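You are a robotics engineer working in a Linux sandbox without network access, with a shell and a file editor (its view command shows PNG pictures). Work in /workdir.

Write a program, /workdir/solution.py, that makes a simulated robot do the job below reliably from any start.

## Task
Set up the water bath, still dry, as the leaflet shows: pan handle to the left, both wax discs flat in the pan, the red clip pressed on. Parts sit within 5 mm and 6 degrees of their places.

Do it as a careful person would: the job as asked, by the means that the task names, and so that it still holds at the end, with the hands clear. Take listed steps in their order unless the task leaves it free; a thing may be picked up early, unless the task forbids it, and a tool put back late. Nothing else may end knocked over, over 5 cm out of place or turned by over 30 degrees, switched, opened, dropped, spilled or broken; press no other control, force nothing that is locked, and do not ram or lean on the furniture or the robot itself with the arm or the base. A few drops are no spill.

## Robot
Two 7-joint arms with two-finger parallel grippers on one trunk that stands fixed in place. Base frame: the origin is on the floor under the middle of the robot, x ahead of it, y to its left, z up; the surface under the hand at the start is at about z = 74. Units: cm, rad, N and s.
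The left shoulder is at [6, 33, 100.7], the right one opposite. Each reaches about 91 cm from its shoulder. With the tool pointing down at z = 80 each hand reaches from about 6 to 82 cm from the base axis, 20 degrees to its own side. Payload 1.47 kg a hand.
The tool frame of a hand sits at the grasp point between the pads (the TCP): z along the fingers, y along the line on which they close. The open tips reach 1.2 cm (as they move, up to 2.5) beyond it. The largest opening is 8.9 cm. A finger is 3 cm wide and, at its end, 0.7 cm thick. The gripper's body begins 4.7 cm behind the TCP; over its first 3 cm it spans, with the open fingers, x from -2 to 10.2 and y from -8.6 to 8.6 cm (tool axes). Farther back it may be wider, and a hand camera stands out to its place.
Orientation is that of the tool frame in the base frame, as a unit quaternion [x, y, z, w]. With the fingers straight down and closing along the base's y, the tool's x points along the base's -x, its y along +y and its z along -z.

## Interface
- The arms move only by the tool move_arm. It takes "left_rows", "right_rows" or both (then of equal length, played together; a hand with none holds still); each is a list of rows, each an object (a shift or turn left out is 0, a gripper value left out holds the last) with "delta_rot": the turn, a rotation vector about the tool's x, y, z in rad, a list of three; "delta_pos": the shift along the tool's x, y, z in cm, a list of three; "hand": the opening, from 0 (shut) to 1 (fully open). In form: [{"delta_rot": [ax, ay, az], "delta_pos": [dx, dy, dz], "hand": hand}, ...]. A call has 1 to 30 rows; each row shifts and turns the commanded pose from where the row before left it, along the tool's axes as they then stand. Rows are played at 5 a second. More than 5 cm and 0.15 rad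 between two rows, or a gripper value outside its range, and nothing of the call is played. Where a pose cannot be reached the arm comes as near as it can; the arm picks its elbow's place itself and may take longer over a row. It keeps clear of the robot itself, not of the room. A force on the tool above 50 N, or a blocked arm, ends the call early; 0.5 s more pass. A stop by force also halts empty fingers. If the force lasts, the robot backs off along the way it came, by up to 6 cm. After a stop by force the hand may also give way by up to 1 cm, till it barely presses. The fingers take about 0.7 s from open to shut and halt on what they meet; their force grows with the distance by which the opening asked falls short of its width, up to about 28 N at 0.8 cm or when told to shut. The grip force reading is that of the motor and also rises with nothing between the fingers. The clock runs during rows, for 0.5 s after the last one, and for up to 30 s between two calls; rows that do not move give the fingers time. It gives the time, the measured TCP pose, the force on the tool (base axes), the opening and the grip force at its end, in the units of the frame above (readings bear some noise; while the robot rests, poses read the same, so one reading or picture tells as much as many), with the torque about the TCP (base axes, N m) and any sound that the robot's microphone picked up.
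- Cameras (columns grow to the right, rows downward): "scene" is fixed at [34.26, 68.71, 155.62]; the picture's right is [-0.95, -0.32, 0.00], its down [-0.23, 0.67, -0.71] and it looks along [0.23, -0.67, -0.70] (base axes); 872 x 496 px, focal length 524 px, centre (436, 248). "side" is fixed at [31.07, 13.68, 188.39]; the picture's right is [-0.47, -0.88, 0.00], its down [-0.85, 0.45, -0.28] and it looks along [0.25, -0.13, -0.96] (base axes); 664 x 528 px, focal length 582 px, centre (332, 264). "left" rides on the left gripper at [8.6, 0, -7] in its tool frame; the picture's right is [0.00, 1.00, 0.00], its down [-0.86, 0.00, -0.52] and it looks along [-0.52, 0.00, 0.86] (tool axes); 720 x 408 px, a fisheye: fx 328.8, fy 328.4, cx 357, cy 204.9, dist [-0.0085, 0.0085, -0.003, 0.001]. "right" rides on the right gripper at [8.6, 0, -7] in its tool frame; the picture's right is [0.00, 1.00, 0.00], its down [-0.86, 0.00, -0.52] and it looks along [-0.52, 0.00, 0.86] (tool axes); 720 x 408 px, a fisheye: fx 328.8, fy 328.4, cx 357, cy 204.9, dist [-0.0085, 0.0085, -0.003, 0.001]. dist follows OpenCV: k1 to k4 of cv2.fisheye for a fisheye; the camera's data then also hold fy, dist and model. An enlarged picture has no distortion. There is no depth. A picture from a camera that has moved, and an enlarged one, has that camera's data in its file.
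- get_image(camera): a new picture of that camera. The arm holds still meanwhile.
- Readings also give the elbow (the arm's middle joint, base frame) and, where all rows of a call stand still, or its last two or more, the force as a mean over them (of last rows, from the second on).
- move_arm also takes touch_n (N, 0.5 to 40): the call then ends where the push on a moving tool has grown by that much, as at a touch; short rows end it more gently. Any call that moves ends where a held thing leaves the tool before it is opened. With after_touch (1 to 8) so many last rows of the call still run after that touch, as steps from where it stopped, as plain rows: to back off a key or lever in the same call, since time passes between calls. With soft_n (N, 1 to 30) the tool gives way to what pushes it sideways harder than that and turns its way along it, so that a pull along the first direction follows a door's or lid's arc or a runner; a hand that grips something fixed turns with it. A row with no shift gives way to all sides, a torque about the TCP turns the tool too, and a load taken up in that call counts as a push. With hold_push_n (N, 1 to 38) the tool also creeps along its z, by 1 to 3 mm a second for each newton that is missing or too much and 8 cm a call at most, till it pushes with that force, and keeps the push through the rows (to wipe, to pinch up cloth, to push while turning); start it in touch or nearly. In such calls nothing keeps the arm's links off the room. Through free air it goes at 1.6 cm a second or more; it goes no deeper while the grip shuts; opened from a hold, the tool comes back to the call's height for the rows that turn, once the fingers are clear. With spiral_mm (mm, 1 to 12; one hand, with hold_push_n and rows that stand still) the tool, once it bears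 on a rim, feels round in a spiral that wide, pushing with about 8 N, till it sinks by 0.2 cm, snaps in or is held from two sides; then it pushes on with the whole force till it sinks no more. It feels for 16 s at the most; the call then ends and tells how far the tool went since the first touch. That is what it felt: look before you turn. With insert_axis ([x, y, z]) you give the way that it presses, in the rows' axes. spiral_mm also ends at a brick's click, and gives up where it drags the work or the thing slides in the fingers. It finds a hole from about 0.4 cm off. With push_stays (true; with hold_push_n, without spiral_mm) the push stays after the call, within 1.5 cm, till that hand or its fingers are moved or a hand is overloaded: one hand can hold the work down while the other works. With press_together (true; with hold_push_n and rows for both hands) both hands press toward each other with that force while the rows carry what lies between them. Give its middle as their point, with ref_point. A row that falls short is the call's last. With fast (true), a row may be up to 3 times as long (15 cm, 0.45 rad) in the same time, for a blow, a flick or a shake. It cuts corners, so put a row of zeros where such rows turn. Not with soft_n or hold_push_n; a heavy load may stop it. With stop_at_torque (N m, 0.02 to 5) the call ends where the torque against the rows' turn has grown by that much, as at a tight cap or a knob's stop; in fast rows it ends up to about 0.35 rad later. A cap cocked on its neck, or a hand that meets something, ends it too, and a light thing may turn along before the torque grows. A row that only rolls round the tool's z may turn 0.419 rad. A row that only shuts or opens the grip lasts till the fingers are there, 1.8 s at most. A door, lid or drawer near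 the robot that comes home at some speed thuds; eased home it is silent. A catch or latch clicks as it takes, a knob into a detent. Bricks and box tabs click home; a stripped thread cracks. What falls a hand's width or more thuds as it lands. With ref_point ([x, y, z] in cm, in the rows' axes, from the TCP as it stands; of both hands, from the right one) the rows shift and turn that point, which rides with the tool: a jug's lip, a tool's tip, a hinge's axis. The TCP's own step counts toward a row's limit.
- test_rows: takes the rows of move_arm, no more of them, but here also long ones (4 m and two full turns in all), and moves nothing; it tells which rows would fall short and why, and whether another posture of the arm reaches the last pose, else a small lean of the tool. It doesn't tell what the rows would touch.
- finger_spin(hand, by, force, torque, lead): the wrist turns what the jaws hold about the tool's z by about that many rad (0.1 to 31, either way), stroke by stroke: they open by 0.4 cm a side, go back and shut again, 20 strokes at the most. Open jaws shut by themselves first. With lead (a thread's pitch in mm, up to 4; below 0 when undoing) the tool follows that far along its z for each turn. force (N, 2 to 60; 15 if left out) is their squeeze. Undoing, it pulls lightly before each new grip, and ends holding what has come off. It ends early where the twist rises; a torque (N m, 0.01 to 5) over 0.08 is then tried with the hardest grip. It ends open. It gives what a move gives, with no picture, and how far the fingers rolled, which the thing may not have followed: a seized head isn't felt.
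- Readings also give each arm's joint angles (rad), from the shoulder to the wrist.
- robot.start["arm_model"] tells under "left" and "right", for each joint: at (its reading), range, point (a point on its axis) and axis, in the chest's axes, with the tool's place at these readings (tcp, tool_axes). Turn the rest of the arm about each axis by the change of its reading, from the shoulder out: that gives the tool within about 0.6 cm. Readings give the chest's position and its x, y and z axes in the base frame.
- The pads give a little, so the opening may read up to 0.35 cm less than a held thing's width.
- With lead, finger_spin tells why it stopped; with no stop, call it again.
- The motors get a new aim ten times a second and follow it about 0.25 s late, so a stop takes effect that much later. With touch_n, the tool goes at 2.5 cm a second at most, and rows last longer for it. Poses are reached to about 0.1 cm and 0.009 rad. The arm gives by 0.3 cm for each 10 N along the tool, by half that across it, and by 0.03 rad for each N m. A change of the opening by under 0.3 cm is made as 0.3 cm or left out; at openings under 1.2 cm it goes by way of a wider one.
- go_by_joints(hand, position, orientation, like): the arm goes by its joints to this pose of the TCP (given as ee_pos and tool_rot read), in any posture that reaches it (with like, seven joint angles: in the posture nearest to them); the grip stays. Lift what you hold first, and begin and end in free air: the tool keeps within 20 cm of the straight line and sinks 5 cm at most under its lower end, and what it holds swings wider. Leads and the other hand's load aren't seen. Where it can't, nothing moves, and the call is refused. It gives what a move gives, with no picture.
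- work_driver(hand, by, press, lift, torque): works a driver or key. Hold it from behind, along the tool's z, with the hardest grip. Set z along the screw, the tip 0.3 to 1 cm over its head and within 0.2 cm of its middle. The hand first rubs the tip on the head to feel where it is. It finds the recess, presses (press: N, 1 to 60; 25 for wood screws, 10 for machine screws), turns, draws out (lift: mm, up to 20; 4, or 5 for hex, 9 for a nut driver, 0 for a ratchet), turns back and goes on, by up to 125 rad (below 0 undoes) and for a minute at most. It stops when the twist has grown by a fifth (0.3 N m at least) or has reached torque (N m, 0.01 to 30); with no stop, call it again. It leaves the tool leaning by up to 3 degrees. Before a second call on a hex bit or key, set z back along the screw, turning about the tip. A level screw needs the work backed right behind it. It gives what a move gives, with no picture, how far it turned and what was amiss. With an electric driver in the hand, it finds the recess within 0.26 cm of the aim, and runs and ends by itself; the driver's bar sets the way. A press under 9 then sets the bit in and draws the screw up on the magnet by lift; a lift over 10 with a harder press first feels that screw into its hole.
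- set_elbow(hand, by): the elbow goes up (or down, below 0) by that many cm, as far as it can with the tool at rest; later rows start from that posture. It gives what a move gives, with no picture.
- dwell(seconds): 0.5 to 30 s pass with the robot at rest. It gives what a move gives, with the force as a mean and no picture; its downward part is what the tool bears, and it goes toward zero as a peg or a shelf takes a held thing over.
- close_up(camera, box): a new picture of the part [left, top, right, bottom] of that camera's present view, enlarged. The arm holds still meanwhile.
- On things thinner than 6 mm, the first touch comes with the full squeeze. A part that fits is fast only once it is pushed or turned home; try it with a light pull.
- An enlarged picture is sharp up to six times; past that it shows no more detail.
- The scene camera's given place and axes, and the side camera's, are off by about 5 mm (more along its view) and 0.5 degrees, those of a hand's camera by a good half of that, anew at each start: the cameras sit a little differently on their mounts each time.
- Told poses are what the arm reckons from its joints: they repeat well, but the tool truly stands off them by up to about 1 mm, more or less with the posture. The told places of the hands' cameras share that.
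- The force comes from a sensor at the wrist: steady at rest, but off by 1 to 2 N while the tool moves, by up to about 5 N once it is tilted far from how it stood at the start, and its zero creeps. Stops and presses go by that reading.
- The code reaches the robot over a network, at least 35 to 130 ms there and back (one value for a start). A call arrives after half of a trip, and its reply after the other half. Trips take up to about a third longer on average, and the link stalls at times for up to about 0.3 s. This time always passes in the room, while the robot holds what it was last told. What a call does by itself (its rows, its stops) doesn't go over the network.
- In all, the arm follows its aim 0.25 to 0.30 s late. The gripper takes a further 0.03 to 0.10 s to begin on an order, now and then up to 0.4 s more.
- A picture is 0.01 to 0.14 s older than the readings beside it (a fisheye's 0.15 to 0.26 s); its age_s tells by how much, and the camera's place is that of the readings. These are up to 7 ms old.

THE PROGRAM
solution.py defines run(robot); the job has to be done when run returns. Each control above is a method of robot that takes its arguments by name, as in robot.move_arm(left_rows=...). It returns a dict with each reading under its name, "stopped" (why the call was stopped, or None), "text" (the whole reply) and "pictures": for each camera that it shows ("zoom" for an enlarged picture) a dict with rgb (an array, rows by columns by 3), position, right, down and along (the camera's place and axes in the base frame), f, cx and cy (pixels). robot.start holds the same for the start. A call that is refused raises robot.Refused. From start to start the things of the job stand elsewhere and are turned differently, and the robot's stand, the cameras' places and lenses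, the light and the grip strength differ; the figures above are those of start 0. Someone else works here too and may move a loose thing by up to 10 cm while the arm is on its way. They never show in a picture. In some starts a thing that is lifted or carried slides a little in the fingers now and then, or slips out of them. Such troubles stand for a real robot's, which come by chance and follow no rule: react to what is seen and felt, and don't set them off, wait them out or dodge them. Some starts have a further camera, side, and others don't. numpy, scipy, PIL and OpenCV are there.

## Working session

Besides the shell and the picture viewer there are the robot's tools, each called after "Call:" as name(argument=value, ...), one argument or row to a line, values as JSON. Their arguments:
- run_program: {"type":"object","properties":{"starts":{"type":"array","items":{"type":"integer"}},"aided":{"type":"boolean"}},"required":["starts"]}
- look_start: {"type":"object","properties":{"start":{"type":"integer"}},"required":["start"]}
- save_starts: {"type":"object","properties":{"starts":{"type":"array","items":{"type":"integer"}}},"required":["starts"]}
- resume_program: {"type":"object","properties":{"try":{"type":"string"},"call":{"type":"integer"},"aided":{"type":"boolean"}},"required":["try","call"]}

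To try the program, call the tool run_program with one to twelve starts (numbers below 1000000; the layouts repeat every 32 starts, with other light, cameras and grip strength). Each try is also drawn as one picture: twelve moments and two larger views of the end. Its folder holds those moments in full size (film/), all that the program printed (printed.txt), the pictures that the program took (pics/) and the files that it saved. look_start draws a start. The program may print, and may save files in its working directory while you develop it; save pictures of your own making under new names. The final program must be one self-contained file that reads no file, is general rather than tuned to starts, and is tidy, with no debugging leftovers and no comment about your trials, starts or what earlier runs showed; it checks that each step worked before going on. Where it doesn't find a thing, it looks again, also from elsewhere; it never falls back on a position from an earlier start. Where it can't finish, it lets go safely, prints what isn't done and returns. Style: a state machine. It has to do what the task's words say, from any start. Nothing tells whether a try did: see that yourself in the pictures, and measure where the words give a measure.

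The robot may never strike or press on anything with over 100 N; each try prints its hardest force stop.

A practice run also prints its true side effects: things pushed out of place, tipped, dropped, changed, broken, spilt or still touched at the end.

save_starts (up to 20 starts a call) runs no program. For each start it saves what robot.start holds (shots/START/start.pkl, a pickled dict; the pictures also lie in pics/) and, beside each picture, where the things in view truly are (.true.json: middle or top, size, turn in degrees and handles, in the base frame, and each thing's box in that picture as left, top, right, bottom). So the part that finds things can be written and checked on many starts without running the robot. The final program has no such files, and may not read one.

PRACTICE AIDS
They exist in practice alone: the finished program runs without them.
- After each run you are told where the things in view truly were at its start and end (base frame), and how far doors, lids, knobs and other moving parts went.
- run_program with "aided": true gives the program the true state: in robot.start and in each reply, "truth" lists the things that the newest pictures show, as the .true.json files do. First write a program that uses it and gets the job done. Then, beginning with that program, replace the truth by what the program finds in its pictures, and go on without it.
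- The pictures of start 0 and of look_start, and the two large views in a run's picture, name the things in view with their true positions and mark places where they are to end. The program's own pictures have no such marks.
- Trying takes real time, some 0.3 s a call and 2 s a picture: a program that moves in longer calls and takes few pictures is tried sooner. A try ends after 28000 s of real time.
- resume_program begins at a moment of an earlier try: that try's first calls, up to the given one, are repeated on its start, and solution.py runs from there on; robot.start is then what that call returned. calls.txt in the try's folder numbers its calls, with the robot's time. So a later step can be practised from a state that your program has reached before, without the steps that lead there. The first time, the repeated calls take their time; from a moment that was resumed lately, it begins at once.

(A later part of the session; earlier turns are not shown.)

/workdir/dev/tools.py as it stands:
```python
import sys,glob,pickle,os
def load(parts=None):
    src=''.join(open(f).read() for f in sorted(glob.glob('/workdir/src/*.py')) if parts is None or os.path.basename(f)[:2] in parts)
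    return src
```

```bash
cd /workdir && cat dev/b.py; wc -l src/*; cat src/80_skills*
```

```text
# usage: b.py "{opts}" [extra files]   |  b.py final
import sys; sys.path.insert(0,'/workdir/dev')
from tools import load
s=load()
if sys.argv[1:]!=['final']:
    s+=open('/workdir/dev/h.py').read().replace('__OPT__',sys.argv[1] if len(sys.argv)>1 else '{}')
    for f in sys.argv[2:]: s+='\n'+open(f).read()
open('/workdir/solution.py','w').write(s); compile(s,'solution.py','exec')
    29 src/00_head.py
   300 src/10_geometry.py
   121 src/20_shapes.py
   176 src/30_edges.py
   254 src/40_search.py
   241 src/50_arm.py
   307 src/60_parts.py
   374 src/70_planner.py
   437 src/80_skills.py
   373 src/90_job.py
  2612 total


# ---------------------------------------------------------------------------------------------
# Skills
# ---------------------------------------------------------------------------------------------

# The box that is searched, and the left hand's places to look from, as (TCP, yaw, lean) with
# angles in degrees; the right hand's are their mirror images.
WORKSPACE = np.array([(36, -62, 72), (100, 62, 88)])
FIRST_STATIONS = [((61, 40, 115), 0, 22), ((61, 13, 115), 0, 22)]
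LAST_STATIONS = [((54, 48, 116), -50, 15), ((64, 24, 112), -80, 25), ((57, 9, 114), -20, 30)]

# The yaws and the leans, in degrees, from which close-ups are chosen.
TOP_VIEWS = range(0, 360, 30), (0, 18, 36, 54)
SIDE_VIEWS = range(30, 151, 15), (-36, -24, -12, 0)

POOR_SCORE, GOOD_SCORE, FINE_SCORE, SURE_SCORE = 0.35, 0.45, 0.6, 0.7
TOUCH, FIRM_TOUCH, MOST_PUSH = 2.5, 7.0, 45.0


class Lost(Trouble):
    """A thing is not where it was believed to be."""


class Worker:
    """Moves the arms about the scene, looks at it, and keeps what is known of it up to date."""

    def __init__(self, robot):
        self.arms = [Arm(robot, side) for side in ("left", "right")]
        self.scene = Scene()
        self.arm = None
        self.held = None
        self.grip = None
        self.source = None
        self.unloaded = 0.0

    def arms_for(self, T):
        """The arms, the better one to work at a pose with first; the one at work is favoured."""
        return sorted(self.arms, key=lambda arm: np.linalg.norm(arm.chain.points[0] - T[:3, 3]) - 8 * (arm is self.arm))

    def travel(self, arm, target, gap=None):
        """Take a hand through free air to a pose, with the other hand out of the way."""
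        if self.arm not in (None, arm) or (arm.swivel > 1.2 and not self.held):
            self.park()
        self.arm = arm
        load = [(self.held.shape, inverse(self.grip.tool))] if self.held else []
        self.steer(arm, target, self.scene.things(self.held), gap, load)

    def steer(self, arm, target, things, gap, load=()):
        """Take a hand and its load to a pose between some things, and keep its elbow up."""
        bodies = [(hand_shape(arm.gap if gap is None else min(arm.gap, gap)), np.eye(4)), *load]
        arm.follow(route(arm, target, bodies, self.scene, things), gap=gap)
        if target is arm.parking and arm.swivel > 0.4:
            arm.go_by_joints(target)
        elif 0.4 < arm.swivel < 1.3 and arm.joints[1] > 0.3:
            arm.raise_elbow()

    def park(self):
        if self.arm:
            self.steer(self.arm, self.arm.parking, self.scene.things(), FULL_GAP)
        self.arm = None

    # Looking

    def stations(self, thorough):
        """Rounds of (arm, tool pose) to look from: over the workspace, over the bath, and from elsewhere.
        With each comes the worth that a find must then have, or None if it is too early to search."""
        def spread(stations):
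            return [(arm, pose((x, y * arm.outward, z), tool_down(yaw * arm.outward * DEG, lean * DEG)))
                    for arm in sorted(self.arms, key=lambda arm: arm is not self.arm)
                    for (x, y, z), yaw, lean in stations]

        yield spread(FIRST_STATIONS), None if thorough else LEAST_WORTH
        if self.scene.warmer.pose is not None:
            arm = self.arms_for(self.scene.warmer.pose)[0]
            tools = [camera_over(self.scene.warmer.pose[:3, 3] + shift, tool_down(-30 * DEG * arm.outward, lean * DEG))
                     for shift, lean in (((1, 0, 42), 30), ((-9, 5 * arm.outward, 39), 45))]
            yield [(arm, tool) for tool in tools], LEAST_WORTH
        yield spread(LAST_STATIONS), DOUBTFUL_WORTH

    def survey(self, thorough):
        """Look over the workspace and find all that is not in its place yet."""
        views = []
        for stations, least in self.stations(thorough):
            for arm, tool in stations:
                self.travel(arm, tool, FULL_GAP)
                if not arm.calibrated:
                    arm.calibrate()
                    arm.set_gap(FULL_GAP)
                views.append(arm.look())
            if self.find_fixtures(views) and least and self.find_parts(views, least):
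                return

    def find_fixtures(self, views):
        """Find the warmer, which is fixed to the board, and the leaflet.  Returns whether the warmer is known."""
        scene = self.scene
        if scene.warmer.pose is None or scene.warmer.misses:
            fit = search(WARMER_LOOKS, views, [(Evidence(views, *WORKSPACE), np.arange(77, 83.1, 0.8))], [])
            if fit is None:
                return False
            scene.warmer.pose = levelled(fit.pose, WARMER.centre)
        else:
            self.follow_board(views)
        if scene.leaflet is None:
            behind = apply(scene.warmer.pose, BOARD.outline)[:, 0].max() + 1.5
            evidence = Evidence(views, (behind, *WORKSPACE[0, 1:]), WORKSPACE[1])
            fit = search(LEAFLET_LOOKS, views, [(evidence, [scene.table_level])], [], SLIDING)
            scene.leaflet = (LEAFLET, fit.pose) if fit else (LEAFLET_ROOM, scene.warmer.pose @ LEAFLET_ROOM_PLACE)
        return True

    def follow_board(self, views):
        """If the board has been shifted, take all that stands on it to have gone along."""
        warmer = self.scene.warmer
        fit = warmer.fit([warmer.pose], views, self.scene.things(warmer), SLIDING)
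        if fit.score > GOOD_SCORE and separation(fit.pose, warmer.pose)[0] > 0.35:
            change = fit.pose @ inverse(warmer.pose)
            for part in [warmer] + self.scene.parts:
                if part.pose is not None:
                    part.pose = change @ part.pose

    def area_around(self, views, centre, half_width, top):
        """Evidence about a point, and all the heights up to `top` at which a thing may lie."""
        low = centre * [1, 1, 0] + (-half_width, -half_width, WORKSPACE[0, 2])
        high = centre * [1, 1, 0] + (half_width, half_width, top)
        return Evidence(views, low, high), np.arange(self.scene.table_level, top, 0.65)

    def find_parts(self, views, least):
        """Search the board and the table, and at any height the bath and where a part last was.
        A doubtful find is only taken for the next part, which is then looked at from close by."""
        scene = self.scene
        loose = {part: part.pose for part in scene.parts if not part.placed}
        for part in loose:
            part.pose = None
        top = max(apply(T, shape.outline)[:, 2].max() for shape, T in scene.things() if shape.radius < 15)
        areas = [(Evidence(views, *WORKSPACE), (scene.board_level, scene.table_level)),
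                 self.area_around(views, scene.warmer.pose[:3, 3], 14, top + 1)]
        for part, last in loose.items():
            others = scene.things()
            hints = [scene.warmer.pose @ stand for stand in part.stands if not part.picks]
            hints += [scene.seat(part)] * scene.in_turn(part) * (part.picks > 0) + [last] * (last is not None)
            nearby = [] if last is None else [self.area_around(views, last[:3, 3], 14, scene.board_level + 6)]
            fit = search(part.looks, views, areas + nearby, others, hints=hints, misses=part.misses,
                         least=least if scene.in_turn(part) else LEAST_WORTH)
            if fit:
                part.pose = part.settled(fit, views, others).pose
                if abs(part.pose[2, 3] - scene.board_level) < 0.3:
                    part.pose[2, 3] = scene.board_level
        lower, upper = scene.discs
        if not lower.placed and upper.pose is not None and (
                lower.pose is None or separation(upper.pose, scene.seat(lower))[0] < 2):
            lower.pose, upper.pose = upper.pose, lower.pose
        return all(part.pose is not None for part in loose)

    def inspect(self, part):
        """Measure a part's pose from close by.  If it fits poorly, see whether it lies otherwise."""
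        scene, others = self.scene, self.scene.things(part)
        views = self.close_views(part)
        fit = part.settled(part.fit([part.pose], views, others), views, others)
        if fit.score < SURE_SCORE and part.base is not None:
            centre = apply(part.pose, part.shape.centre)
            area = self.area_around(views, centre, 2 * part.shape.radius + 2, centre[2] + 1)
            found = search(part.looks, views, [area], others, sure=1.0)
            starts = [fit.pose @ pose(R=turn(spin * EZ)) for spin in both(7 * DEG)]
            for start in starts + ([found.pose] if found else []):
                other = part.settled(part.fit([start], views, others), views, others)
                if other.score > fit.score + 0.06:
                    fit = other
        singles = [part.fit([fit.pose], [view], others, UNTURNED) for view in views]
        if fit.score < GOOD_SCORE or any(score < POOR_SCORE and one.score < FINE_SCORE
                                         for score, one in zip(fit.scores, singles)):
            part.misses.append(part.pose)
            raise Lost(f"the {part.name} is not where it was")
        part.pose = fit.pose
        if len(views) == 2 and all(one.score > FINE_SCORE and one.count > 100 for one in singles):
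            self.arm.reconcile(views, [apply(one.pose, part.shape.centre) for one in singles])
        lower, upper = scene.discs
        if part is upper and lower.placed:
            starts = [lower.pose] + [shifted(lower.pose, shift) for shift in 0.5 * ring_points(6)]
            fit = lower.fit(starts, views, scene.things(lower), SHIFTING)
            if fit.score > SURE_SCORE and fit.count > 20:
                lower.pose = fit.pose

    def close_views(self, part):
        """Close-ups of a part from two sides, by the first arm that gets there."""
        scene = self.scene
        for arm in self.arms_for(part.pose):
            views = []
            with suppress(NoWay):
                for tool in vantages(arm, part.shape, part.pose, scene.things(part), scene.ground(), TOP_VIEWS, 3):
                    self.travel(arm, tool, FULL_GAP)
                    views.append(arm.look(part.outline(1.2)))
            if views:
                return views
        raise Trouble(f"no hand can look at the {part.name} from close by")

    def glance(self, part):
        """Follow a part at rest in one more view, if enough of it shows.  Returns how far it lay off."""
        view, others = self.arm.look(part.outline(1.2)), self.scene.things(part)
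        if len(visible_edges(part.shape, part.pose, view, others)) < 85:
            return 0.0
        fit = part.fit([part.pose], [view], others, SHIFTING if part.placed else SLIDING)
        if fit.score < FINE_SCORE:
            freer = part.fit([part.pose], [view], others, UNTURNED)
            if freer.score > FINE_SCORE and abs(freer.pose[2, 3] - part.pose[2, 3]) < 0.6:
                fit = freer
        if fit.score < GOOD_SCORE:
            raise Lost(f"the {part.name} is not where it was")
        moved, part.pose = np.linalg.norm((fit.pose - part.pose)[:2, 3]), fit.pose
        return moved

    def measure_grip(self):
        """See how the held part sits in the fingers."""
        arm, part, in_tool = self.arm, self.held, inverse(self.grip.tool)
        part.pose = arm.tool @ in_tool
        view = arm.look(part.outline(1.15))
        tool = arm.seen_tool
        axes = np.kron(np.eye(2), tool[:3, :3])
        starts = [tool @ pose(slide * EZ, turn(swing * DEG * EY)) @ in_tool
                  for slide, swing in [(0, swing) for swing in either_way(6, 14, 25)] + [(0.4, 0)]]
        fit = part.fit(starts, [view], self.scene.things(part), axes @ IN_FINGERS @ axes.T)
        if fit.score < GOOD_SCORE:
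            raise Trouble(f"the {part.name} is not seen in the fingers")
        part.pose, self.grip = fit.pose, Grasp(inverse(fit.pose) @ tool, self.grip.width)

    def watch(self):
        """With the other hand's camera, see from the side how the held part stands over its base.
        Only what shows across the lines of sight is trusted."""
        holder, part, scene = self.arm, self.held, self.scene
        watcher = next(arm for arm in self.arms if arm is not holder)
        part.pose = holder.tool @ inverse(self.grip.tool)
        hand, views = [(hand_shape(holder.gap), holder.tool)], []
        points = np.vstack([part.outline(1.4), scene.seat(part)[:3, 3] + 2.5 * ring_points(8) - 3 * EZ])
        tools = vantages(watcher, part.shape, part.pose, scene.things(part) + hand, scene.ground(), SIDE_VIEWS, 5)
        try:
            with suppress(NoWay):
                for tool in tools:
                    self.steer(watcher, tool, scene.things() + hand, FULL_GAP)
                    views.append(watcher.look(points))
        finally:
            if tools:
                self.steer(watcher, watcher.parking, scene.things() + hand, FULL_GAP)
        fits = {thing: thing.fit([thing.pose], views, scene.things(thing) + hand, hold)
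                for thing, hold in ((part, FREE), (part.base, LEVEL))}
        if min(fit.score for fit in fits.values()) < GOOD_SCORE:
            return
        sights = unit([view.eye - scene.seat(part)[:3, 3] for view in views])
        across = len(views) * np.eye(3) - sights.T @ sights
        for thing, fit in fits.items():
            shift = fit.pose[:3, 3] - thing.pose[:3, 3]
            thing.pose = shifted(fit.pose, -np.linalg.solve(np.eye(3) + 20 * across, shift))
        self.grip = Grasp(inverse(part.pose) @ holder.tool, self.grip.width)

    # Handling

    def feel_towards(self, target, way, slow=0.8, force=TOUCH):
        """Move to a pose, slowly over the last stretch along `way`.  Returns whether a touch ended it."""
        stopped = None
        if (target[:3, 3] - self.arm.aim[:3, 3]) @ unit(way) > slow:
            stopped = self.arm.move([shifted(target, -slow * unit(way))], step=0.4, touch_n=force)
        return bool(stopped or self.arm.move([target], step=0.12, touch_n=force))

    def approach(self, part, hold, gap):
        """Bring a hand to its standoff.  Returns whether the part still lies as planned."""
        self.travel(hold.arm, shifted(hold.tool, hold.standoff), gap)
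        return self.glance(part) < 0.5

    def grasp(self, part, hold):
        """From the standoff, close the fingers on a part."""
        arm, tool = hold.arm, part.pose @ hold.grasp.tool
        self.arm.follow([shifted(tool, hold.standoff)])
        if self.feel_towards(tool, -hold.standoff) and separation(arm.tool, tool)[0] > 0.3:
            arm.move([shifted(tool, hold.standoff)])
            raise Lost(f"the fingers met something on their way to the {part.name}")
        if not arm.squeeze(hold.grasp.width) or abs(arm.gap - hold.grasp.width) > 0.45:
            arm.set_gap(hold.gap)
            arm.move([shifted(tool, hold.standoff)])
            raise Lost(f"the fingers missed the {part.name}")
        self.held, self.grip, self.source = part, hold.grasp, replace(hold, place=part.pose)

    def lift(self, shift):
        start = self.arm.aim
        self.arm.follow([shifted(start, up * EZ) for up in (0.2, 0.6)] + [shifted(start, shift)], step=1.2)

    def lower(self, hold, beyond):
        """Lower the held part till it touches, or is so far `beyond` the place of a hold.  Where
        it catches on the way, try next where the way in is then most likely to be; where it has
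        begun to go in, push more firmly."""
        arm, part, axes = self.arm, self.held, hold.place[:3, :2]
        doubt, steps = np.array(part.doubt), np.linspace(-3, 3, 61)
        grid = np.stack(np.meshgrid(steps, steps, indexing="ij"), axis=-1)
        offsets, belief = grid * doubt, np.exp(-0.5 * np.sum(grid ** 2, axis=-1))
        reach = np.hypot(0.7 * np.array(part.play), 0.025) / (doubt * (steps[1] - steps[0]))
        rim = -np.inf
        for _ in range(int(5 * np.prod(doubt / part.play)) + 1):
            chance = ndimage.gaussian_filter(belief, reach, mode="constant")
            goal = shifted(hold.tool, axes @ offsets[np.unravel_index(chance.argmax(), chance.shape)])
            over, under = shifted(goal, (arm.aim[2, 3] - goal[2, 3]) * EZ), shifted(goal, -beyond * EZ)
            stopped = arm.move([over, under], step=0.13, touch_n=TOUCH)
            rim = max(rim, arm.tool[2, 3])
            if stopped and goal[2, 3] + part.guided < arm.tool[2, 3] < rim - 0.12:
                stopped = arm.move([under], step=0.13, touch_n=FIRM_TOUCH)
            miss = arm.tool[:3, 3] - hold.tool[:3, 3]
            if stopped and not self.grips():
                raise Trouble(f"the {part.name} slipped out")
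            if not stopped or miss[2] < part.guided:
                return
            belief *= 1 - 0.85 * np.exp(-0.5 * np.sum(((offsets - miss @ axes) / part.play) ** 2, axis=-1))
            arm.move([shifted(arm.aim, (rim + 0.35 - arm.aim[2, 3]) * EZ)])
        self.lift(1.5 * EZ)
        raise Trouble(f"the {part.name} catches on its way down")

    def release(self, hold):
        """Open the fingers and draw them back."""
        arm, part = self.arm, self.held
        part.pose, self.held = arm.tool @ inverse(self.grip.tool), None
        arm.set_gap(hold.gap)
        self.arm.follow([shifted(arm.aim, hold.standoff)], step=1.0)

    def touch(self, hold):
        """Set the shut fingertips on a part.  Returns whether they met it."""
        self.travel(hold.arm, shifted(hold.tool, hold.standoff), 0)
        self.arm.follow([hold.tool], step=0.5)
        self.unloaded = self.arm.push
        return self.feel_towards(shifted(hold.tool, -1.5 * EZ), -EZ, 1.8)

    def leave(self, hold):
        """Draw the shut fingertips back from a touch."""
        self.arm.move([shifted(self.arm.aim, 0.8 * EZ)], step=0.4)
        self.arm.rest()
        self.arm.follow([shifted(hold.tool, hold.standoff)], step=1.0)

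    def slide(self, hold, shift, push):
        """Set the shut fingertips on a part and draw it along.  Returns whether they met it."""
        met = self.touch(hold)
        if met:
            path = [self.arm.aim] * 4 + [shifted(self.arm.aim, shift)]
            self.arm.move(path, step=0.4, hold_push_n=push + max(self.unloaded, 0))
        return met

    def shove(self, move):
        """Set the shut fingertips down beside a part and push it along.  Returns by what shift."""
        hold, arm = move.pick, move.pick.arm
        shift = (move.put.place - hold.place)[:3, 3]
        self.travel(arm, shifted(hold.tool, hold.standoff), 0)
        if not self.feel_towards(hold.tool, -hold.standoff):
            arm.move([shifted(move.put.tool, RUN_UP * unit(shift))], step=0.3, touch_n=FIRM_TOUCH)
        arm.move([shifted(arm.aim, -RUN_UP * unit(shift))])
        done = unit(shift) * max((arm.tool - hold.tool)[:3, 3] @ unit(shift), 0)
        arm.follow([shifted(arm.aim, move.put.standoff if np.any(done) else hold.standoff)], step=1.0)
        return done

    def push_home(self):
        """From a touch, bear down harder and harder till something snaps.  The arm's give to the
        sides is made up for, as it would tip the work.  Returns whether it snapped."""
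        arm = self.arm
        touch, first_aim, arm.heard = arm.tool, arm.aim, ""
        while "snap" not in arm.heard and arm.push - self.unloaded < MOST_PUSH and touch[2, 3] - arm.tool[2, 3] < 1.5:
            step = 0.8 * np.concatenate([touch[:3, 3] - arm.tool[:3, 3], rotvec(touch[:3, :3] @ arm.tool[:3, :3].T)])
            step[2] = -0.25
            if arm.move([nudged(arm.aim, step, arm.aim[:3, 3])]):
                break
        arm.move([first_aim], step=0.4)
        return "snap" in arm.heard

    def withdraw(self, things):
        """Rise from whatever the hand has come to, as far as there is room between some things.
        An empty hand may also draw back along its fingers."""
        arm = self.arm
        hand, arm.aim = hand_shape(arm.gap), arm.tool
        ways = [EZ] if self.held else [EZ, -arm.aim[:3, 2]]
        least, path = min(LEAST_ROOM, clearance(hand, arm.aim, things, 1) - 0.1), [arm.aim]
        while len(path) <= 10 and path[-1][2, 3] < self.scene.board_level + 24:
            steps = [shifted(path[-1], way) for way in ways]
            rooms = np.where(arm.chain.solve(steps)[1], [clearance(hand, T, things, 1) for T in steps], -np.inf)
            if rooms.max() < least:
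                break
            path.append(steps[rooms.argmax()])
        arm.move(path, step=1.1)

    def set_down(self, place=None):
        """Put the held part at a given place if it can be, else on a free spot, else where it came from."""
        planner = Planner(self.scene, [self.arm], self.held, [self.grip])
        stances = (self.held.looks.stances[0], (self.arm.tool @ inverse(self.grip.tool))[:3, :3])
        spots = (self.held.alike(T) for stance in stances for places in planner.free_spots(stance) for T in places)
        for places in itertools.chain([] if place is None else [[place]], spots, [self.held.alike(self.source.place)]):
            raised = [shifted(T, up * EZ) for T in places for up in (0, 0.3, 0.7, 1.5, 3)]
            hold = planner.sites(raised, planner.now, LIFT)[0].hold(0)
            if hold:
                with suppress(NoWay):
                    self.travel(self.arm, shifted(hold.tool, LIFT * EZ))
                    self.feel_towards(shifted(hold.tool, -3.5 * EZ), -EZ, 4.5)
                    self.release(hold)
                    return
        self.let_go()

    def put_back(self):
        """If the held part has only just been lifted, lower it to where it was, which also levels
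        one that sags, and let go."""
        arm, part, source = self.arm, self.held, self.source
        aside = np.linalg.norm(np.cross((arm.tool - source.tool)[:3, 3], unit(source.standoff)))
        if part.placed:
            self.feel_towards(shifted(arm.aim, -1.5 * EZ), -EZ, 1.5)
            arm.set_gap(self.grip.width + 0.7)
            self.held = None
        elif aside < 2 and separation(arm.tool, source.tool)[1] < 10 * DEG:
            self.feel_towards(source.tool, -source.standoff, 2.5, FIRM_TOUCH)
            if separation(arm.tool, source.tool)[0] < 2.5:
                self.release(source)
                part.pose = source.place

    def grips(self):
        """Whether the held part keeps the fingers apart.  They are never opened to find out."""
        return self.arm.gap > self.grip.width - 1.1 and self.arm.squeeze(self.grip.width)

    def free_hand(self):
        """Get the hand that was at work empty and clear.  As a part may hang by an edge, it is only
        taken to have fallen once the fingers have shut on nothing."""
        if self.arm is None:
            return
        if self.held:
            self.held.pose = self.arm.tool @ inverse(self.grip.tool)
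            if self.grips():
                self.put_back()
        self.withdraw(self.scene.things(self.held))
        if self.held and (self.grips() or self.arm.squeeze(0)):
            self.set_down()
        elif self.held:
            self.scene.let_fall(self.held)
            self.held = None

    def let_go(self):
        """Lower what the hand holds till it touches, and open."""
        arm = self.arm
        self.feel_towards(shifted(arm.aim, (self.scene.table_level - arm.aim[2, 3]) * EZ), -EZ)
        arm.set_gap(self.grip.width + 1.0)
        self.held.pose, self.held = arm.tool @ inverse(self.grip.tool), None
        self.withdraw(self.scene.things())
```

```bash
cd /workdir && cat src/00_head.py src/90_job.py
```

```text
"""Set up the water bath as its leaflet shows it.

The parts are found by fitting edge models to close-ups of the hand cameras.  Grasps and
places are chosen against a collision and reach model.  A state machine (`Job`, at the end)
puts the parts on the warmer in the leaflet's order: pot, trivet, collar, pan, wax discs,
clip, thermometer.

    START -> SURVEY -> REVIEW -> CHOOSE -> ... -> REVIEW -> CHOOSE -> FINISH
    each part:  CHOOSE -> CHECK -> PLAN -> PICK -> CARRY (-> ALIGN) -> PLACE -> CHECK (-> PRESS)

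SET_DOWN, CLEAR and SHOVE deal with a part that cannot be taken to its seat as it lies.
ADJUST, CENTRE and NUDGE put right what sits a little off.  Any trouble leads to RECOVER and
a new SURVEY.  FINISH leaves the hands clear and tells what is not done.

Units: cm, N, rad.  A pose is a 4 x 4 matrix in the robot's base frame.
"""
import heapq
import itertools
from contextlib import suppress
from dataclasses import dataclass, field, replace
from enum import Enum, auto
from functools import cached_property, lru_cache

import cv2
import numpy as np
from scipy import ndimage
from scipy.spatial import ConvexHull
from scipy.spatial.transform import Rotation



# ---------------------------------------------------------------------------------------------
# The job
# ---------------------------------------------------------------------------------------------

# Distances and angles from a seat: what is aimed for, what will do where it is hard to better,
# and what the task allows.
WANTED, ENOUGH, ALLOWED = (0.27, 2.8 * DEG), (0.42, 4.5 * DEG), (0.5, 6 * DEG)

AWKWARD = 3.5       # the cost of a move from which a way by a free spot is sought
NEAR = 0.9          # the height over its seat at which a held part is measured last
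LEAST_NUDGE = 0.15  # the shortest slide that is worth making
MOST_DRIFT = 0.3    # a part that ends up further from where it was left has slid
MOST_SEARCHES, MOST_PICKS, MOST_ADJUSTMENTS, MOST_TROUBLES = 6, 14, 8, 24


class State(Enum):
    START = auto()
    SURVEY = auto()
    CHOOSE = auto()
    CHECK = auto()
    PLAN = auto()
    CLEAR = auto()
    SHOVE = auto()
    PICK = auto()
    SET_DOWN = auto()
    CARRY = auto()
    ALIGN = auto()
    PLACE = auto()
    PRESS = auto()
    ADJUST = auto()
    CENTRE = auto()
    NUDGE = auto()
    REVIEW = auto()
    RECOVER = auto()
    FINISH = auto()


class Job:
    """The state machine.  Each state is a method that returns the next state."""

    def __init__(self, robot):
        self.worker = Worker(robot)
        self.scene = self.worker.scene
        self.part = self.move = self.put = None
        self.measured = self.to_seat = self.snapped = self.reviewed = False
        self.foreseen = set()
        self.just_placed, self.drift = None, np.zeros(3)
        self.troubles = 0

    def run(self, state=State.START):
        """Go from state to state.  Whatever fails, a refused call included, counts as a trouble,
        and a grasp that has led to one is avoided from then on."""
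        while state is not State.FINISH:
            try:
                state = getattr(self, state.name.lower())()
            except Exception as trouble:
                print(f"{state.name.lower()}: {trouble}")
                if state in (State.PICK, State.CARRY, State.ALIGN, State.PLACE):
                    self.move.pick.grasp.cost += 0.7
                self.troubles += 1
                state = State.RECOVER if self.troubles < MOST_TROUBLES else State.FINISH
        self.finish()

    def planner(self, part, grasps=None):
        return Planner(self.scene, self.worker.arms, part, grasps)

    def inspect(self, part):
        """Measure a part.  From one that has just been placed, learn by what `drift` parts end up
        off where the hand left them."""
        left_at = part.pose
        self.worker.inspect(part)
        if part is self.just_placed:
            self.just_placed, miss = None, (part.pose - left_at)[:3, 3] * [1, 1, 0]
            if np.linalg.norm(miss) < MOST_DRIFT:
                self.drift += 0.4 * (miss - self.drift)

    def start(self):
        """Take both hands out of each other's way."""
        for arm in self.worker.arms:
            arm.go_by_joints(arm.parking)
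        return State.SURVEY

    def survey(self):
        """Find everything that is loose, and measure the warmer, on which all else is centred."""
        warmer = self.scene.warmer
        self.worker.survey(thorough=self.troubles > 0)
        if warmer.pose is None:
            raise Trouble("the warmer is not in sight")
        if not self.measured:
            self.inspect(warmer)
            self.measured, warmer.misses = True, []
        return State.REVIEW

    def choose(self):
        """Put right what sits a little off.  Else take the leaflet's next part, unless a later
        one has to be moved out of a spot that will be too tight by its turn."""
        scene = self.scene
        lower, upper = scene.discs
        for self.part in scene.in_sight():
            if self.part.follows or self.part is lower or self.part.adjustments >= MOST_ADJUSTMENTS:
                continue
            if self.part is scene.collar and any(np.linalg.norm(scene.way_to_seat(part, 1)) > ENOUGH[0]
                                                 for part in (scene.pot, scene.collar)):
                return State.CENTRE
            built_on = any(part.placed for part in scene.after(self.part))
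            limits = ENOUGH if built_on or self.part.adjustments > 2 else WANTED
            if not all(scene.within(part, *limits) for part in (scene.discs if self.part is upper else [self.part])):
                return State.NUDGE if self.part is upper else State.ADJUST
        waiting = [part for part in scene.parts if not part.placed]
        if not waiting:
            return State.FINISH if self.reviewed else State.REVIEW
        self.part = waiting[0]
        if self.part.pose is None:
            self.part.searches += 1
            if self.part.searches > MOST_SEARCHES:
                return State.FINISH
            raise Lost(f"the {self.part.name} is not in sight")
        for later in waiting[1:]:
            if later.pose is not None and later not in self.foreseen and later.shape.radius < 5:
                self.foreseen.add(later)
                if self.planner(later).direct(AWKWARD) is None:
                    self.part = later
                    break
        return State.CHECK

    def check(self):
        """See from close by whether the part is in its seat."""
        scene, part = self.scene, self.part
        if part is scene.clip and scene.in_turn(part) and not part.picks:
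            self.inspect(part.base)
        self.inspect(part)
        part.placed = scene.in_turn(part) and scene.seated(part)
        if part.placed and part is scene.clip and not self.snapped:
            part.placed = False
            return State.PRESS
        return State.CHOOSE if part.placed else State.PLAN

    def plan(self):
        """Choose the arm and the grasp, and whether the part goes to its seat or to a free spot first."""
        scene, part = self.scene, self.part
        if part.picks >= MOST_PICKS:
            return State.FINISH
        planner = self.planner(part)
        direct, detour = planner.direct(), None
        if direct is None:
            detour = planner.detour()
        elif direct.cost > AWKWARD and not part.picks:
            detour = planner.by_spot(direct.cost - 0.5)
        self.move, self.to_seat = detour or direct, detour is None
        if detour is None and not scene.in_turn(part):
            return State.CHOOSE
        return State.PICK if self.move else State.CLEAR

    def clear(self):
        """Set aside a loose neighbour of a part that cannot be grasped."""
        for other in self.scene.neighbours(self.part):
            self.inspect(other)
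            move = self.planner(other).detour()
            if move and other.picks < MOST_PICKS / 2:
                self.part, self.move, self.to_seat = other, move, False
                return State.PICK
        return State.SHOVE

    def shove(self):
        """Push a part out of a spot that is too tight for any grasp, or else drag it by its top."""
        worker, part, planner = self.worker, self.part, self.planner(self.part)
        part.picks += 1
        if move := planner.shove(planner.tips_behind):
            part.pose = shifted(part.pose, worker.shove(move))
        elif move := planner.shove(planner.tips_on_top):
            worker.slide(move.pick, (move.put.place - part.pose)[:3, 3], 3.0)
            worker.leave(move.put)
            part.pose = move.put.place
        else:
            raise Trouble(f"the {part.name} cannot be grasped where it lies")
        return State.CHECK

    def pick(self):
        """Take the part up if it still lies as planned, and see that it is in the fingers."""
        worker, part, hold = self.worker, self.part, self.move.pick
        if not worker.approach(part, hold, hold.gap):
            return State.CHECK
        part.picks, part.adjustments, part.misses, self.reviewed = part.picks + 1, 0, [], False
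        worker.grasp(part, hold)
        worker.lift(hold.standoff)
        worker.measure_grip()
        self.put = self.move.put
        return State.CARRY if self.to_seat else State.SET_DOWN

    def set_down(self):
        """Put the part on a free spot, to take it up anew later."""
        self.worker.set_down(self.put.place)
        if separation(self.part.pose, self.put.place)[0] > 2.0:
            self.move.pick.grasp.cost += 1.0
        return State.CHOOSE

    def plan_put(self):
        """The hold that seats the part as it now sits in the fingers, at best turned as planned."""
        worker, part = self.worker, self.part
        seat = part.nearest_alike(self.scene.seat(part), self.put.place)
        if not part.follows:
            seat = shifted(seat, -self.drift)
        if part.placed:
            return replace(self.put, grasp=worker.grip, place=seat)
        planner = Planner(self.scene, [worker.arm], part, [worker.grip])
        for site in planner.seat_sites([seat]) + planner.seats:
            if site.hold(0):
                return site.hold(0)
        raise Trouble(f"the {part.name} sits badly in the fingers")

    def hover(self):
        """Take the part over its seat.  Returns by what distance and angle it had to be moved."""
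        worker = self.worker
        self.put = self.plan_put()
        above = shifted(self.put.tool, self.part.hover * EZ)
        distance, angle = separation(worker.arm.aim, above)
        if distance < 1.2 and angle < 8 * DEG:
            worker.arm.follow([above], step=0.5, turn_step=0.05)
        else:
            worker.travel(worker.arm, above)
        return distance, angle

    def carry(self):
        """Bring the part over its seat, till the camera sees it there."""
        worker, part = self.worker, self.part
        self.hover()
        for _ in range(4):
            worker.measure_grip()
            worker.glance(part.base)
            distance, angle = self.hover()
            if distance < 0.3 and angle < 2 * DEG:
                return State.ALIGN if part.follows else State.PLACE
        raise Trouble(f"the {part.name} does not stay put in the fingers")

    def align(self):
        """Line a close-fitting part up with its base, as the other hand's camera sees them."""
        for _ in range(4):
            self.worker.watch()
            distance, angle = self.hover()
            if distance < 0.5 and angle < 3 * DEG:
                return State.PLACE
        raise Trouble(f"the {self.part.name} does not stay put in the fingers")

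    def place(self):
        """Lower the part onto its seat, and let go."""
        worker, part = self.worker, self.part
        plainly = not (part.follows or part.falls[0])
        if plainly:
            worker.lower(self.put, -NEAR)
            worker.measure_grip()
            self.put = self.plan_put()
        seat = self.scene.seat(part)
        worker.lower(self.put, 0 if self.put.place[2, 3] > seat[2, 3] + 0.1 else 0.5)
        worker.release(self.put)
        part.pose = shifted(part.pose, (seat[2, 3] - part.pose[2, 3]) * EZ)
        self.just_placed = part if plainly else None
        if not part.placed:
            return State.CHECK
        for rider in self.scene.parts:
            if rider.rests_on(part):
                rider.pose = part.pose @ inverse(self.move.pick.place) @ rider.pose
        return State.REVIEW

    def press(self):
        """Press the clip home with the shut fingertips."""
        worker, clip = self.worker, self.part
        clip.pose = pose(clip.pose[:3, 3], clip.base.pose[:3, :3])
        hold = self.planner(clip, CLIP_TOUCHES).hold_in_place()
        if hold is None:
            raise Trouble("the clip cannot be reached to press it")
        self.snapped, self.reviewed = worker.touch(hold) and worker.push_home(), False
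        worker.leave(hold)
        if not self.snapped:
            hold.grasp.cost += 1.0
            raise Trouble("the clip did not snap on")
        worker.travel(hold.arm, hold.arm.aim, FULL_GAP)
        clip.placed = True
        return State.REVIEW

    def adjust(self):
        """Lift a seated part a little, with all that it carries, to place it better."""
        worker, part = self.worker, self.part
        hold = self.planner(part).hold_in_place()
        part.adjustments += 1 if hold else MOST_ADJUSTMENTS
        if hold is None:
            return State.CHOOSE
        self.move, self.put, self.reviewed = Move(hold, hold), hold, False
        hold.grasp.cost += 0.3
        if not worker.approach(part, hold, hold.gap):
            return State.REVIEW
        worker.grasp(part, hold)
        worker.lift(NEAR * part.pose[:3, 2])
        self.put = self.plan_put()
        return State.PLACE

    def centre(self):
        """Push the collar to the middle of the warmer, or aslant towards it where the handle is in
        the way.  The pot comes along, a little behind it."""
        worker, scene, collar, planner = self.worker, self.scene, self.part, self.planner(self.part)
        way = scene.way_to_seat(collar, 1) + COLLAR_PLAY * unit(scene.way_to_seat(scene.pot, 1))
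        collar.adjustments += 1
        for slant in either_way(25 * DEG, 45 * DEG):
            shift = np.cos(slant) * turn(slant * EZ) @ way
            move = planner.push(planner.tips_behind, shift, [(shape, shifted(T, shift)) for shape, T in planner.now])
            if move:
                collar.pose = shifted(collar.pose, worker.shove(move))
                scene.follow_collar()
                return State.REVIEW
        collar.adjustments = MOST_ADJUSTMENTS
        return State.CHOOSE

    def nudge(self):
        """Slide the wax discs with the shut fingertips: under a light push the upper one slides
        on the lower one, and under a firm push both go together.  Where the fingers cannot get
        at them, the pan is moved instead."""
        worker, (lower, upper) = self.worker, self.scene.discs
        hold = self.planner(upper, DISC_TOUCHES).hold_in_place()
        low, high = self.scene.way_to_seat(lower), self.scene.way_to_seat(upper)
        alone = np.linalg.norm(high - low) > WANTED[0] and upper.adjustments % 2 == 0
        shift, push, discs = (high - low, 1.0, [upper]) if alone else ((high + low) / 2, 5.0, [lower, upper])
        upper.adjustments += 1 if hold else MOST_ADJUSTMENTS
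        if hold is None and not self.scene.within(upper.base, LEAST_NUDGE, WANTED[1]):
            self.part = upper.base
            return State.ADJUST
        if hold is None or np.linalg.norm(shift) < LEAST_NUDGE:
            return State.CHOOSE
        self.reviewed = False
        if worker.slide(hold, 1.15 * shift, push):
            for disc in discs:
                disc.pose = shifted(disc.pose, shift)
        worker.leave(hold)
        return State.CHECK

    def review(self):
        """Look over what has been built."""
        scene, in_sight = self.scene, self.scene.in_sight()
        for part in scene.parts:
            if part.placed and part.follows:
                part.pose = scene.seat(part)
            if part in in_sight:
                part.placed = False
                self.inspect(part)
                if part is scene.collar:
                    scene.follow_collar()
                part.placed = scene.seated(part)
        self.reviewed = True
        return State.CHOOSE

    def recover(self):
        """Get the hand empty and clear, to look at everything anew."""
        self.worker.free_hand()
        self.foreseen.clear()
        self.just_placed = None
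        return State.SURVEY

    def finish(self):
        """Leave both hands empty and clear, and tell what is not done."""
        worker, scene = self.worker, self.scene
        with suppress(Exception):
            worker.free_hand()
        with suppress(Exception):
            if worker.held:
                worker.let_go()
            worker.park()
        faults = [f"the {part.name} is not {'within its tolerance' if part.placed else 'in place'}"
                  for part in scene.parts if not (part.placed and scene.within(part, *ALLOWED))]
        print("Not done: " + "; ".join(faults) if faults else "The water bath is set up.")


def run(robot):
    Job(robot).run()
```

```bash
cd /workdir && grep -n "not seen in the fingers" -B12 -A10 runs/065_start53/dev.txt | cut -c1-200; echo ------; grep -n "not seen in the fingers" -B12 -A12 runs/065_start60/dev.txt | cut -c1-200; echo -----; grep -n "sits badly" -B12 -A12 runs/065_start56/dev.txt | cut -c1-200
```

```text
89-  leaf True cal [(np.True_, array([-0.4 ,  0.05,  0.33,  0.2 , -0.03,  0.03])), (np.True_, array([ 0.2 , -0.41, -0.48,  0.16, -0.12, -0.17]))] []
90-#257 t502 w752 cpu87 REVIEW collar
91-  #265 inspect pot 0.84 [0.9  0.78] 411 d [ 0.03 -0.05  0.02  0.   -0.    0.08] at [63.1   7.83 81.04] tilt 0.0 hd -90.7
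92-  #272 inspect trivet 0.82 [0.82 0.82] 588 d [-0.03  0.   -0.04  0.    0.   -0.01] at [63.15  7.88 81.57] tilt 0.0 hd 29.6
93-#272 t532 w785 cpu89 CHOOSE collar
94-#272 t532 w788 cpu91 CHECK collar
95-  #280 inspect collar 0.84 [0.87 0.81] 540 d [ 0.1   0.07  0.06 -0.    0.    0.3 ] at [ 69.98 -20.36  75.21] tilt 0.0 hd 84.4
96-#280 t552 w808 cpu92 PLAN collar
97-  plan True 0.9 r w1.56 g3.2 c0.9 sl0 at[ 63.61 -19.73  78.99] cam-96 -> r w1.56 g2.3 c0.0 sl0 at[56.69  7.92 90.15] cam-90
98-#280 t552 w809 cpu93 PICK collar
99-  #283 glance collar 0.83 [0.83] 248 d [ 0.    0.03  0.   -0.   -0.    0.17] at [ 69.99 -20.33  75.21] tilt 0.0 hd 84.6
100-  #290 measure_grip collar 0.24 [0.24] 228 d [0. 0. 0. 0. 0. 0.] at [ 69.99 -20.23  79.67] tilt 23.1 hd 84.8
101:  !! Trouble('the collar is not seen in the fingers') [(array([ 0.36,  0.55, -0.16,  1.69,  0.1 ,  0.91,  1.82]), array([ 63.61, -19.67,  83.39]))]
102-#290 t566 w829 cpu93 RECOVER collar
103-  * putback ok
104-#296 t579 w847 cpu93 SURVEY collar
105-  leaf True cal [(np.True_, array([-0.41,  0.05,  0.33,  0.21, -0.02,  0.03])), (np.True_, array([ 0.2 , -0.42, -0.48,  0.15, -0.1 , -0.17]))] []
106-#315 t604 w879 cpu98 REVIEW collar
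107-  #323 inspect pot 0.83 [0.9  0.77] 411 d [-0.01 -0.02  0.    0.   -0.    0.04] at [63.1   7.81 81.05] tilt 0.0 hd -90.6
108-  #330 inspect trivet 0.81 [0.82 0.81] 588 d [ 0.01 -0.    0.02 -0.   -0.    0.01] at [63.16  7.87 81.59] tilt 0.0 hd 29.6
109-#330 t632 w910 cpu100 CHOOSE collar
110-#330 t632 w914 cpu102 CHECK collar
111-  #339 inspect collar 0.86 [0.88 0.84] 540 d [0.05 0.07 0.06 0.   0.   0.38] at [ 70.02 -20.4   75.22] tilt 0.0 hd 84.0
------
76-  #221 glance thermometer 0.66 [0.66] 191 d [ 0.    0.03  0.    0.   -0.   -0.02] at [71.97 14.33 77.19] tilt 90.1 hd -124.9
77-  #228 measure_grip thermometer 0.81 [0.81] 190 d [-0.08  0.    0.08  0.   -1.05  0.13] at [72.47 15.04 83.09] tilt 90.6 hd -121.5
78-#228 t482 w788 cpu156 SET_DOWN thermometer
79-   #231 move_arm stop: stopped in row 10 (left hand): touch [] [0.4 0.1 1. ]
80-#233 t493 w805 cpu156 CHOOSE thermometer
81-#233 t493 w805 cpu156 CHECK pot
82-  #240 inspect pot 0.8 [0.78 0.82] 412 d [-0.04  0.03 -0.11  0.    0.   -0.06] at [71.75 40.6  75.16] tilt 0.0 hd 43.5
83-#240 t505 w819 cpu157 PLAN pot
84-  plan True 0.0 l w0.44 g2.0 c0.0 sl0 at[65.09 42.56 80.88] cam-106 -> l w0.44 g1.1 c0.0 sl0 at[56.9  -0.46 86.74] cam-60
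85-#240 t505 w819 cpu157 PICK pot
86-  #243 glance pot 0.77 [0.77] 187 d [ 0.05  0.    0.    0.   -0.   -0.02] at [71.8  40.6  75.16] tilt 0.0 hd 43.5
87-  #250 measure_grip pot 0.25 [0.25] 143 d [0. 0. 0. 0. 0. 0.] at [71.74 40.5  79.59] tilt 1.9 hd 43.3
88:  !! Trouble('the pot is not seen in the fingers') [(array([-0.18,  0.55,  0.02,  1.63, -0.01,  0.97, -2.02]), array([65.11, 42.53, 85.31]))]
89-#250 t520 w841 cpu158 RECOVER pot
90-   #253 move_arm stop: stopped in row 5 (left hand): touch [] [-0.7 -0.1  0.8]
91-  * putback held
92-   #254 move_arm stop: stopped in row 9 (left hand): the held thing left the tool; the commanded pose is now the measured one [] [ 0.  -0.2  0.3]
93-#256 t529 w864 cpu158 SURVEY pot
94-  leaf True cal [(np.True_, array([ 0.34, -0.  , -0.43,  0.13, -0.15, -0.19])), (np.True_, array([-0.05,  0.02, -0.36,  0.4 ,  0.08,  0.11]))] []
95-#275 t555 w903 cpu165 REVIEW pot
96-#275 t555 w903 cpu165 CHOOSE pot
97-#275 t555 w907 cpu167 CHECK pot
98-  #283 inspect pot 0.83 [0.89 0.78] 409 d [-0.01  0.08 -0.1   0.49  0.2   0.22] at [69.52 41.01 75.17] tilt 10.9 hd -138.8
99-#283 t582 w931 cpu168 PLAN pot
100-  plan True 0.0 l w0.44 g2.0 c0.0 sl11 at[64.35 37.55 81.68] cam132 -> l w0.44 g1.1 c0.0 sl0 at[62.91  9.95 86.74] cam-0
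-----
132-#393 t777 w1053 cpu118 CHECK collar
133-  #400 inspect collar 0.82 [0.81 0.82] 555 d [-0.07  0.03  0.06  0.07 -0.    0.07] at [62.83  8.03 86.41] tilt 0.0 hd 89.9
134-  err [-0.09 -0.05  0.06] [0.1  0.01]
135-#400 t787 w1064 cpu119 CHOOSE collar
136-#400 t787 w1064 cpu119 CHECK pan
137-  #406 inspect pan 0.83 [0.82 0.83] 1071 d [-0.02  0.07  0.04 -0.    0.    0.04] at [ 49.81 -23.1   75.27] tilt 0.0 hd -118.1
138-#406 t798 w1077 cpu120 PLAN pan
139-  plan True 0.5 l w0.6 g2.2 c0.3 sl4 at[ 46.1  -21.11  83.5 ] cam-118 -> l w0.6 g1.3 c0.1 sl4 at[58.65  8.01 91.33] cam-90
140-#406 t798 w1078 cpu121 PICK pan
141-  #410 glance pan 0.78 [0.78] 404 d [ 0.05 -0.06  0.   -0.    0.   -0.31] at [ 49.86 -23.16  75.27] tilt 0.0 hd -118.5
142-  #417 measure_grip pan 0.82 [0.82] 337 d [ 0.11 -0.06  0.2  -0.08  0.08 -0.97] at [ 49.48 -23.    79.77] tilt 0.1 hd -119.4
143-#417 t822 w1106 cpu123 CARRY pan
144:  !! Trouble('the pan sits badly in the fingers') [(array([ 0.73,  0.76,  0.34,  1.25, -0.29,  1.1 , -0.98]), array([ 45.84, -21.01,  87.86]))]
145-#417 t822 w1106 cpu123 RECOVER pan
146-  * putback ok
147-#423 t836 w1124 cpu123 SURVEY pan
148-  leaf True cal [(np.True_, array([ 0.2 ,  0.24,  0.77,  0.26, -0.  , -0.17])), (np.True_, array([-0.2 ,  0.05,  0.16,  0.24,  0.23,  0.24]))] []
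149-#444 t865 w1158 cpu127 REVIEW pan
150-  #452 inspect collar 0.82 [0.85 0.78] 553 d [-0.01 -0.01  0.01 -0.    0.   -0.02] at [62.83  8.02 86.42] tilt 0.0 hd 89.9
151-#452 t880 w1172 cpu128 CHOOSE pan
152-#452 t880 w1174 cpu131 CHECK pan
153-  #458 inspect pan 0.83 [0.83 0.83] 1072 d [-0.06  0.06  0.05 -0.    0.   -0.09] at [ 49.74 -23.17  75.28] tilt 0.0 hd -117.7
154-#458 t894 w1186 cpu132 PLAN pan
155-  plan True 0.5 l w0.6 g2.2 c0.3 sl4 at[ 46.01 -21.21  83.51] cam62 -> l w0.6 g1.3 c0.1 sl4 at[58.65  8.   91.35] cam90
156-#458 t894 w1187 cpu133 PICK pan
```

```bash
cd /workdir && ls runs/065_start53/pics | sed -n '1,400p' | tr '\n' ' ' | cut -c1-1500; echo; sed -n '280,296p' runs/065_start53/calls.txt | cut -c1-260; echo; sed -n '240,258p' runs/065_start60/calls.txt | cut -c1-260
```

```text
000_left.json 000_left.png 000_right.json 000_right.png 000_scene.json 000_scene.png 000_side.json 000_side.png 007_zoom.json 007_zoom.png 011_zoom.json 011_zoom.png 014_zoom.json 014_zoom.png 018_zoom.json 018_zoom.png 024_zoom.json 024_zoom.png 028_zoom.json 028_zoom.png 031_zoom.json 031_zoom.png 035_zoom.json 035_zoom.png 040_zoom.json 040_zoom.png 046_zoom.json 046_zoom.png 053_zoom.json 053_zoom.png 057_zoom.json 057_zoom.png 061_zoom.json 061_zoom.png 069_zoom.json 069_zoom.png 079_zoom.json 079_zoom.png 084_zoom.json 084_zoom.png 088_zoom.json 088_zoom.png 1001_zoom.json 1001_zoom.png 1004_zoom.json 1004_zoom.png 1008_zoom.json 1008_zoom.png 1011_zoom.json 1011_zoom.png 106_zoom.json 106_zoom.png 109_zoom.json 109_zoom.png 113_zoom.json 113_zoom.png 117_zoom.json 117_zoom.png 120_zoom.json 120_zoom.png 123_zoom.json 123_zoom.png 129_zoom.json 129_zoom.png 134_zoom.json 134_zoom.png 138_zoom.json 138_zoom.png 145_zoom.json 145_zoom.png 155_zoom.json 155_zoom.png 160_zoom.json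 160_zoom.png 163_zoom.json 163_zoom.png 171_zoom.json 171_zoom.png 174_zoom.json 174_zoom.png 176_zoom.json 176_zoom.png 180_zoom.json 180_zoom.png 188_zoom.json 188_zoom.png 191_zoom.json 191_zoom.png 195_zoom.json 195_zoom.png 198_zoom.json 198_zoom.png 201_zoom.json 201_zoom.png 209_zoom.json 209_zoom.png 213_zoom.json 213_zoom.png 215_zoom.json 215_zoom.png 218_zoom.json 218_zoom.png 220_zoom.json 220_zoom.png 226_zoom.json 226_zoom.png 233_zoom.json 233_zoom.png 238_zoom.json 238_zoom.png 243

280 551.6 s close_up
281 554.1 s move_arm
282 555.1 s dwell
283 555.2 s close_up
284 556.1 s move_arm
285 558.7 s move_arm
286 560.7 s move_arm
287 561.9 s move_arm
288 564.5 s move_arm
289 565.5 s dwell
290 565.6 s close_up
291 567.0 s move_arm
292 568.6 s move_arm
293 573.4 s move_arm
294 574.4 s move_arm
295 576.0 s move_arm
296 578.9 s move_arm

240 505.3 s close_up
241 509.6 s move_arm
242 510.6 s dwell
243 510.7 s close_up
244 511.6 s move_arm
245 514.2 s move_arm
246 516.2 s move_arm
247 517.2 s move_arm
248 519.1 s move_arm
249 520.1 s dwell
250 520.2 s close_up
251 521.4 s move_arm
252 523.0 s move_arm
253 524.6 s move_arm
254 527.0 s move_arm
255 527.8 s move_arm
256 528.6 s move_arm
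257 532.5 s move_arm
258 533.6 s dwell
```

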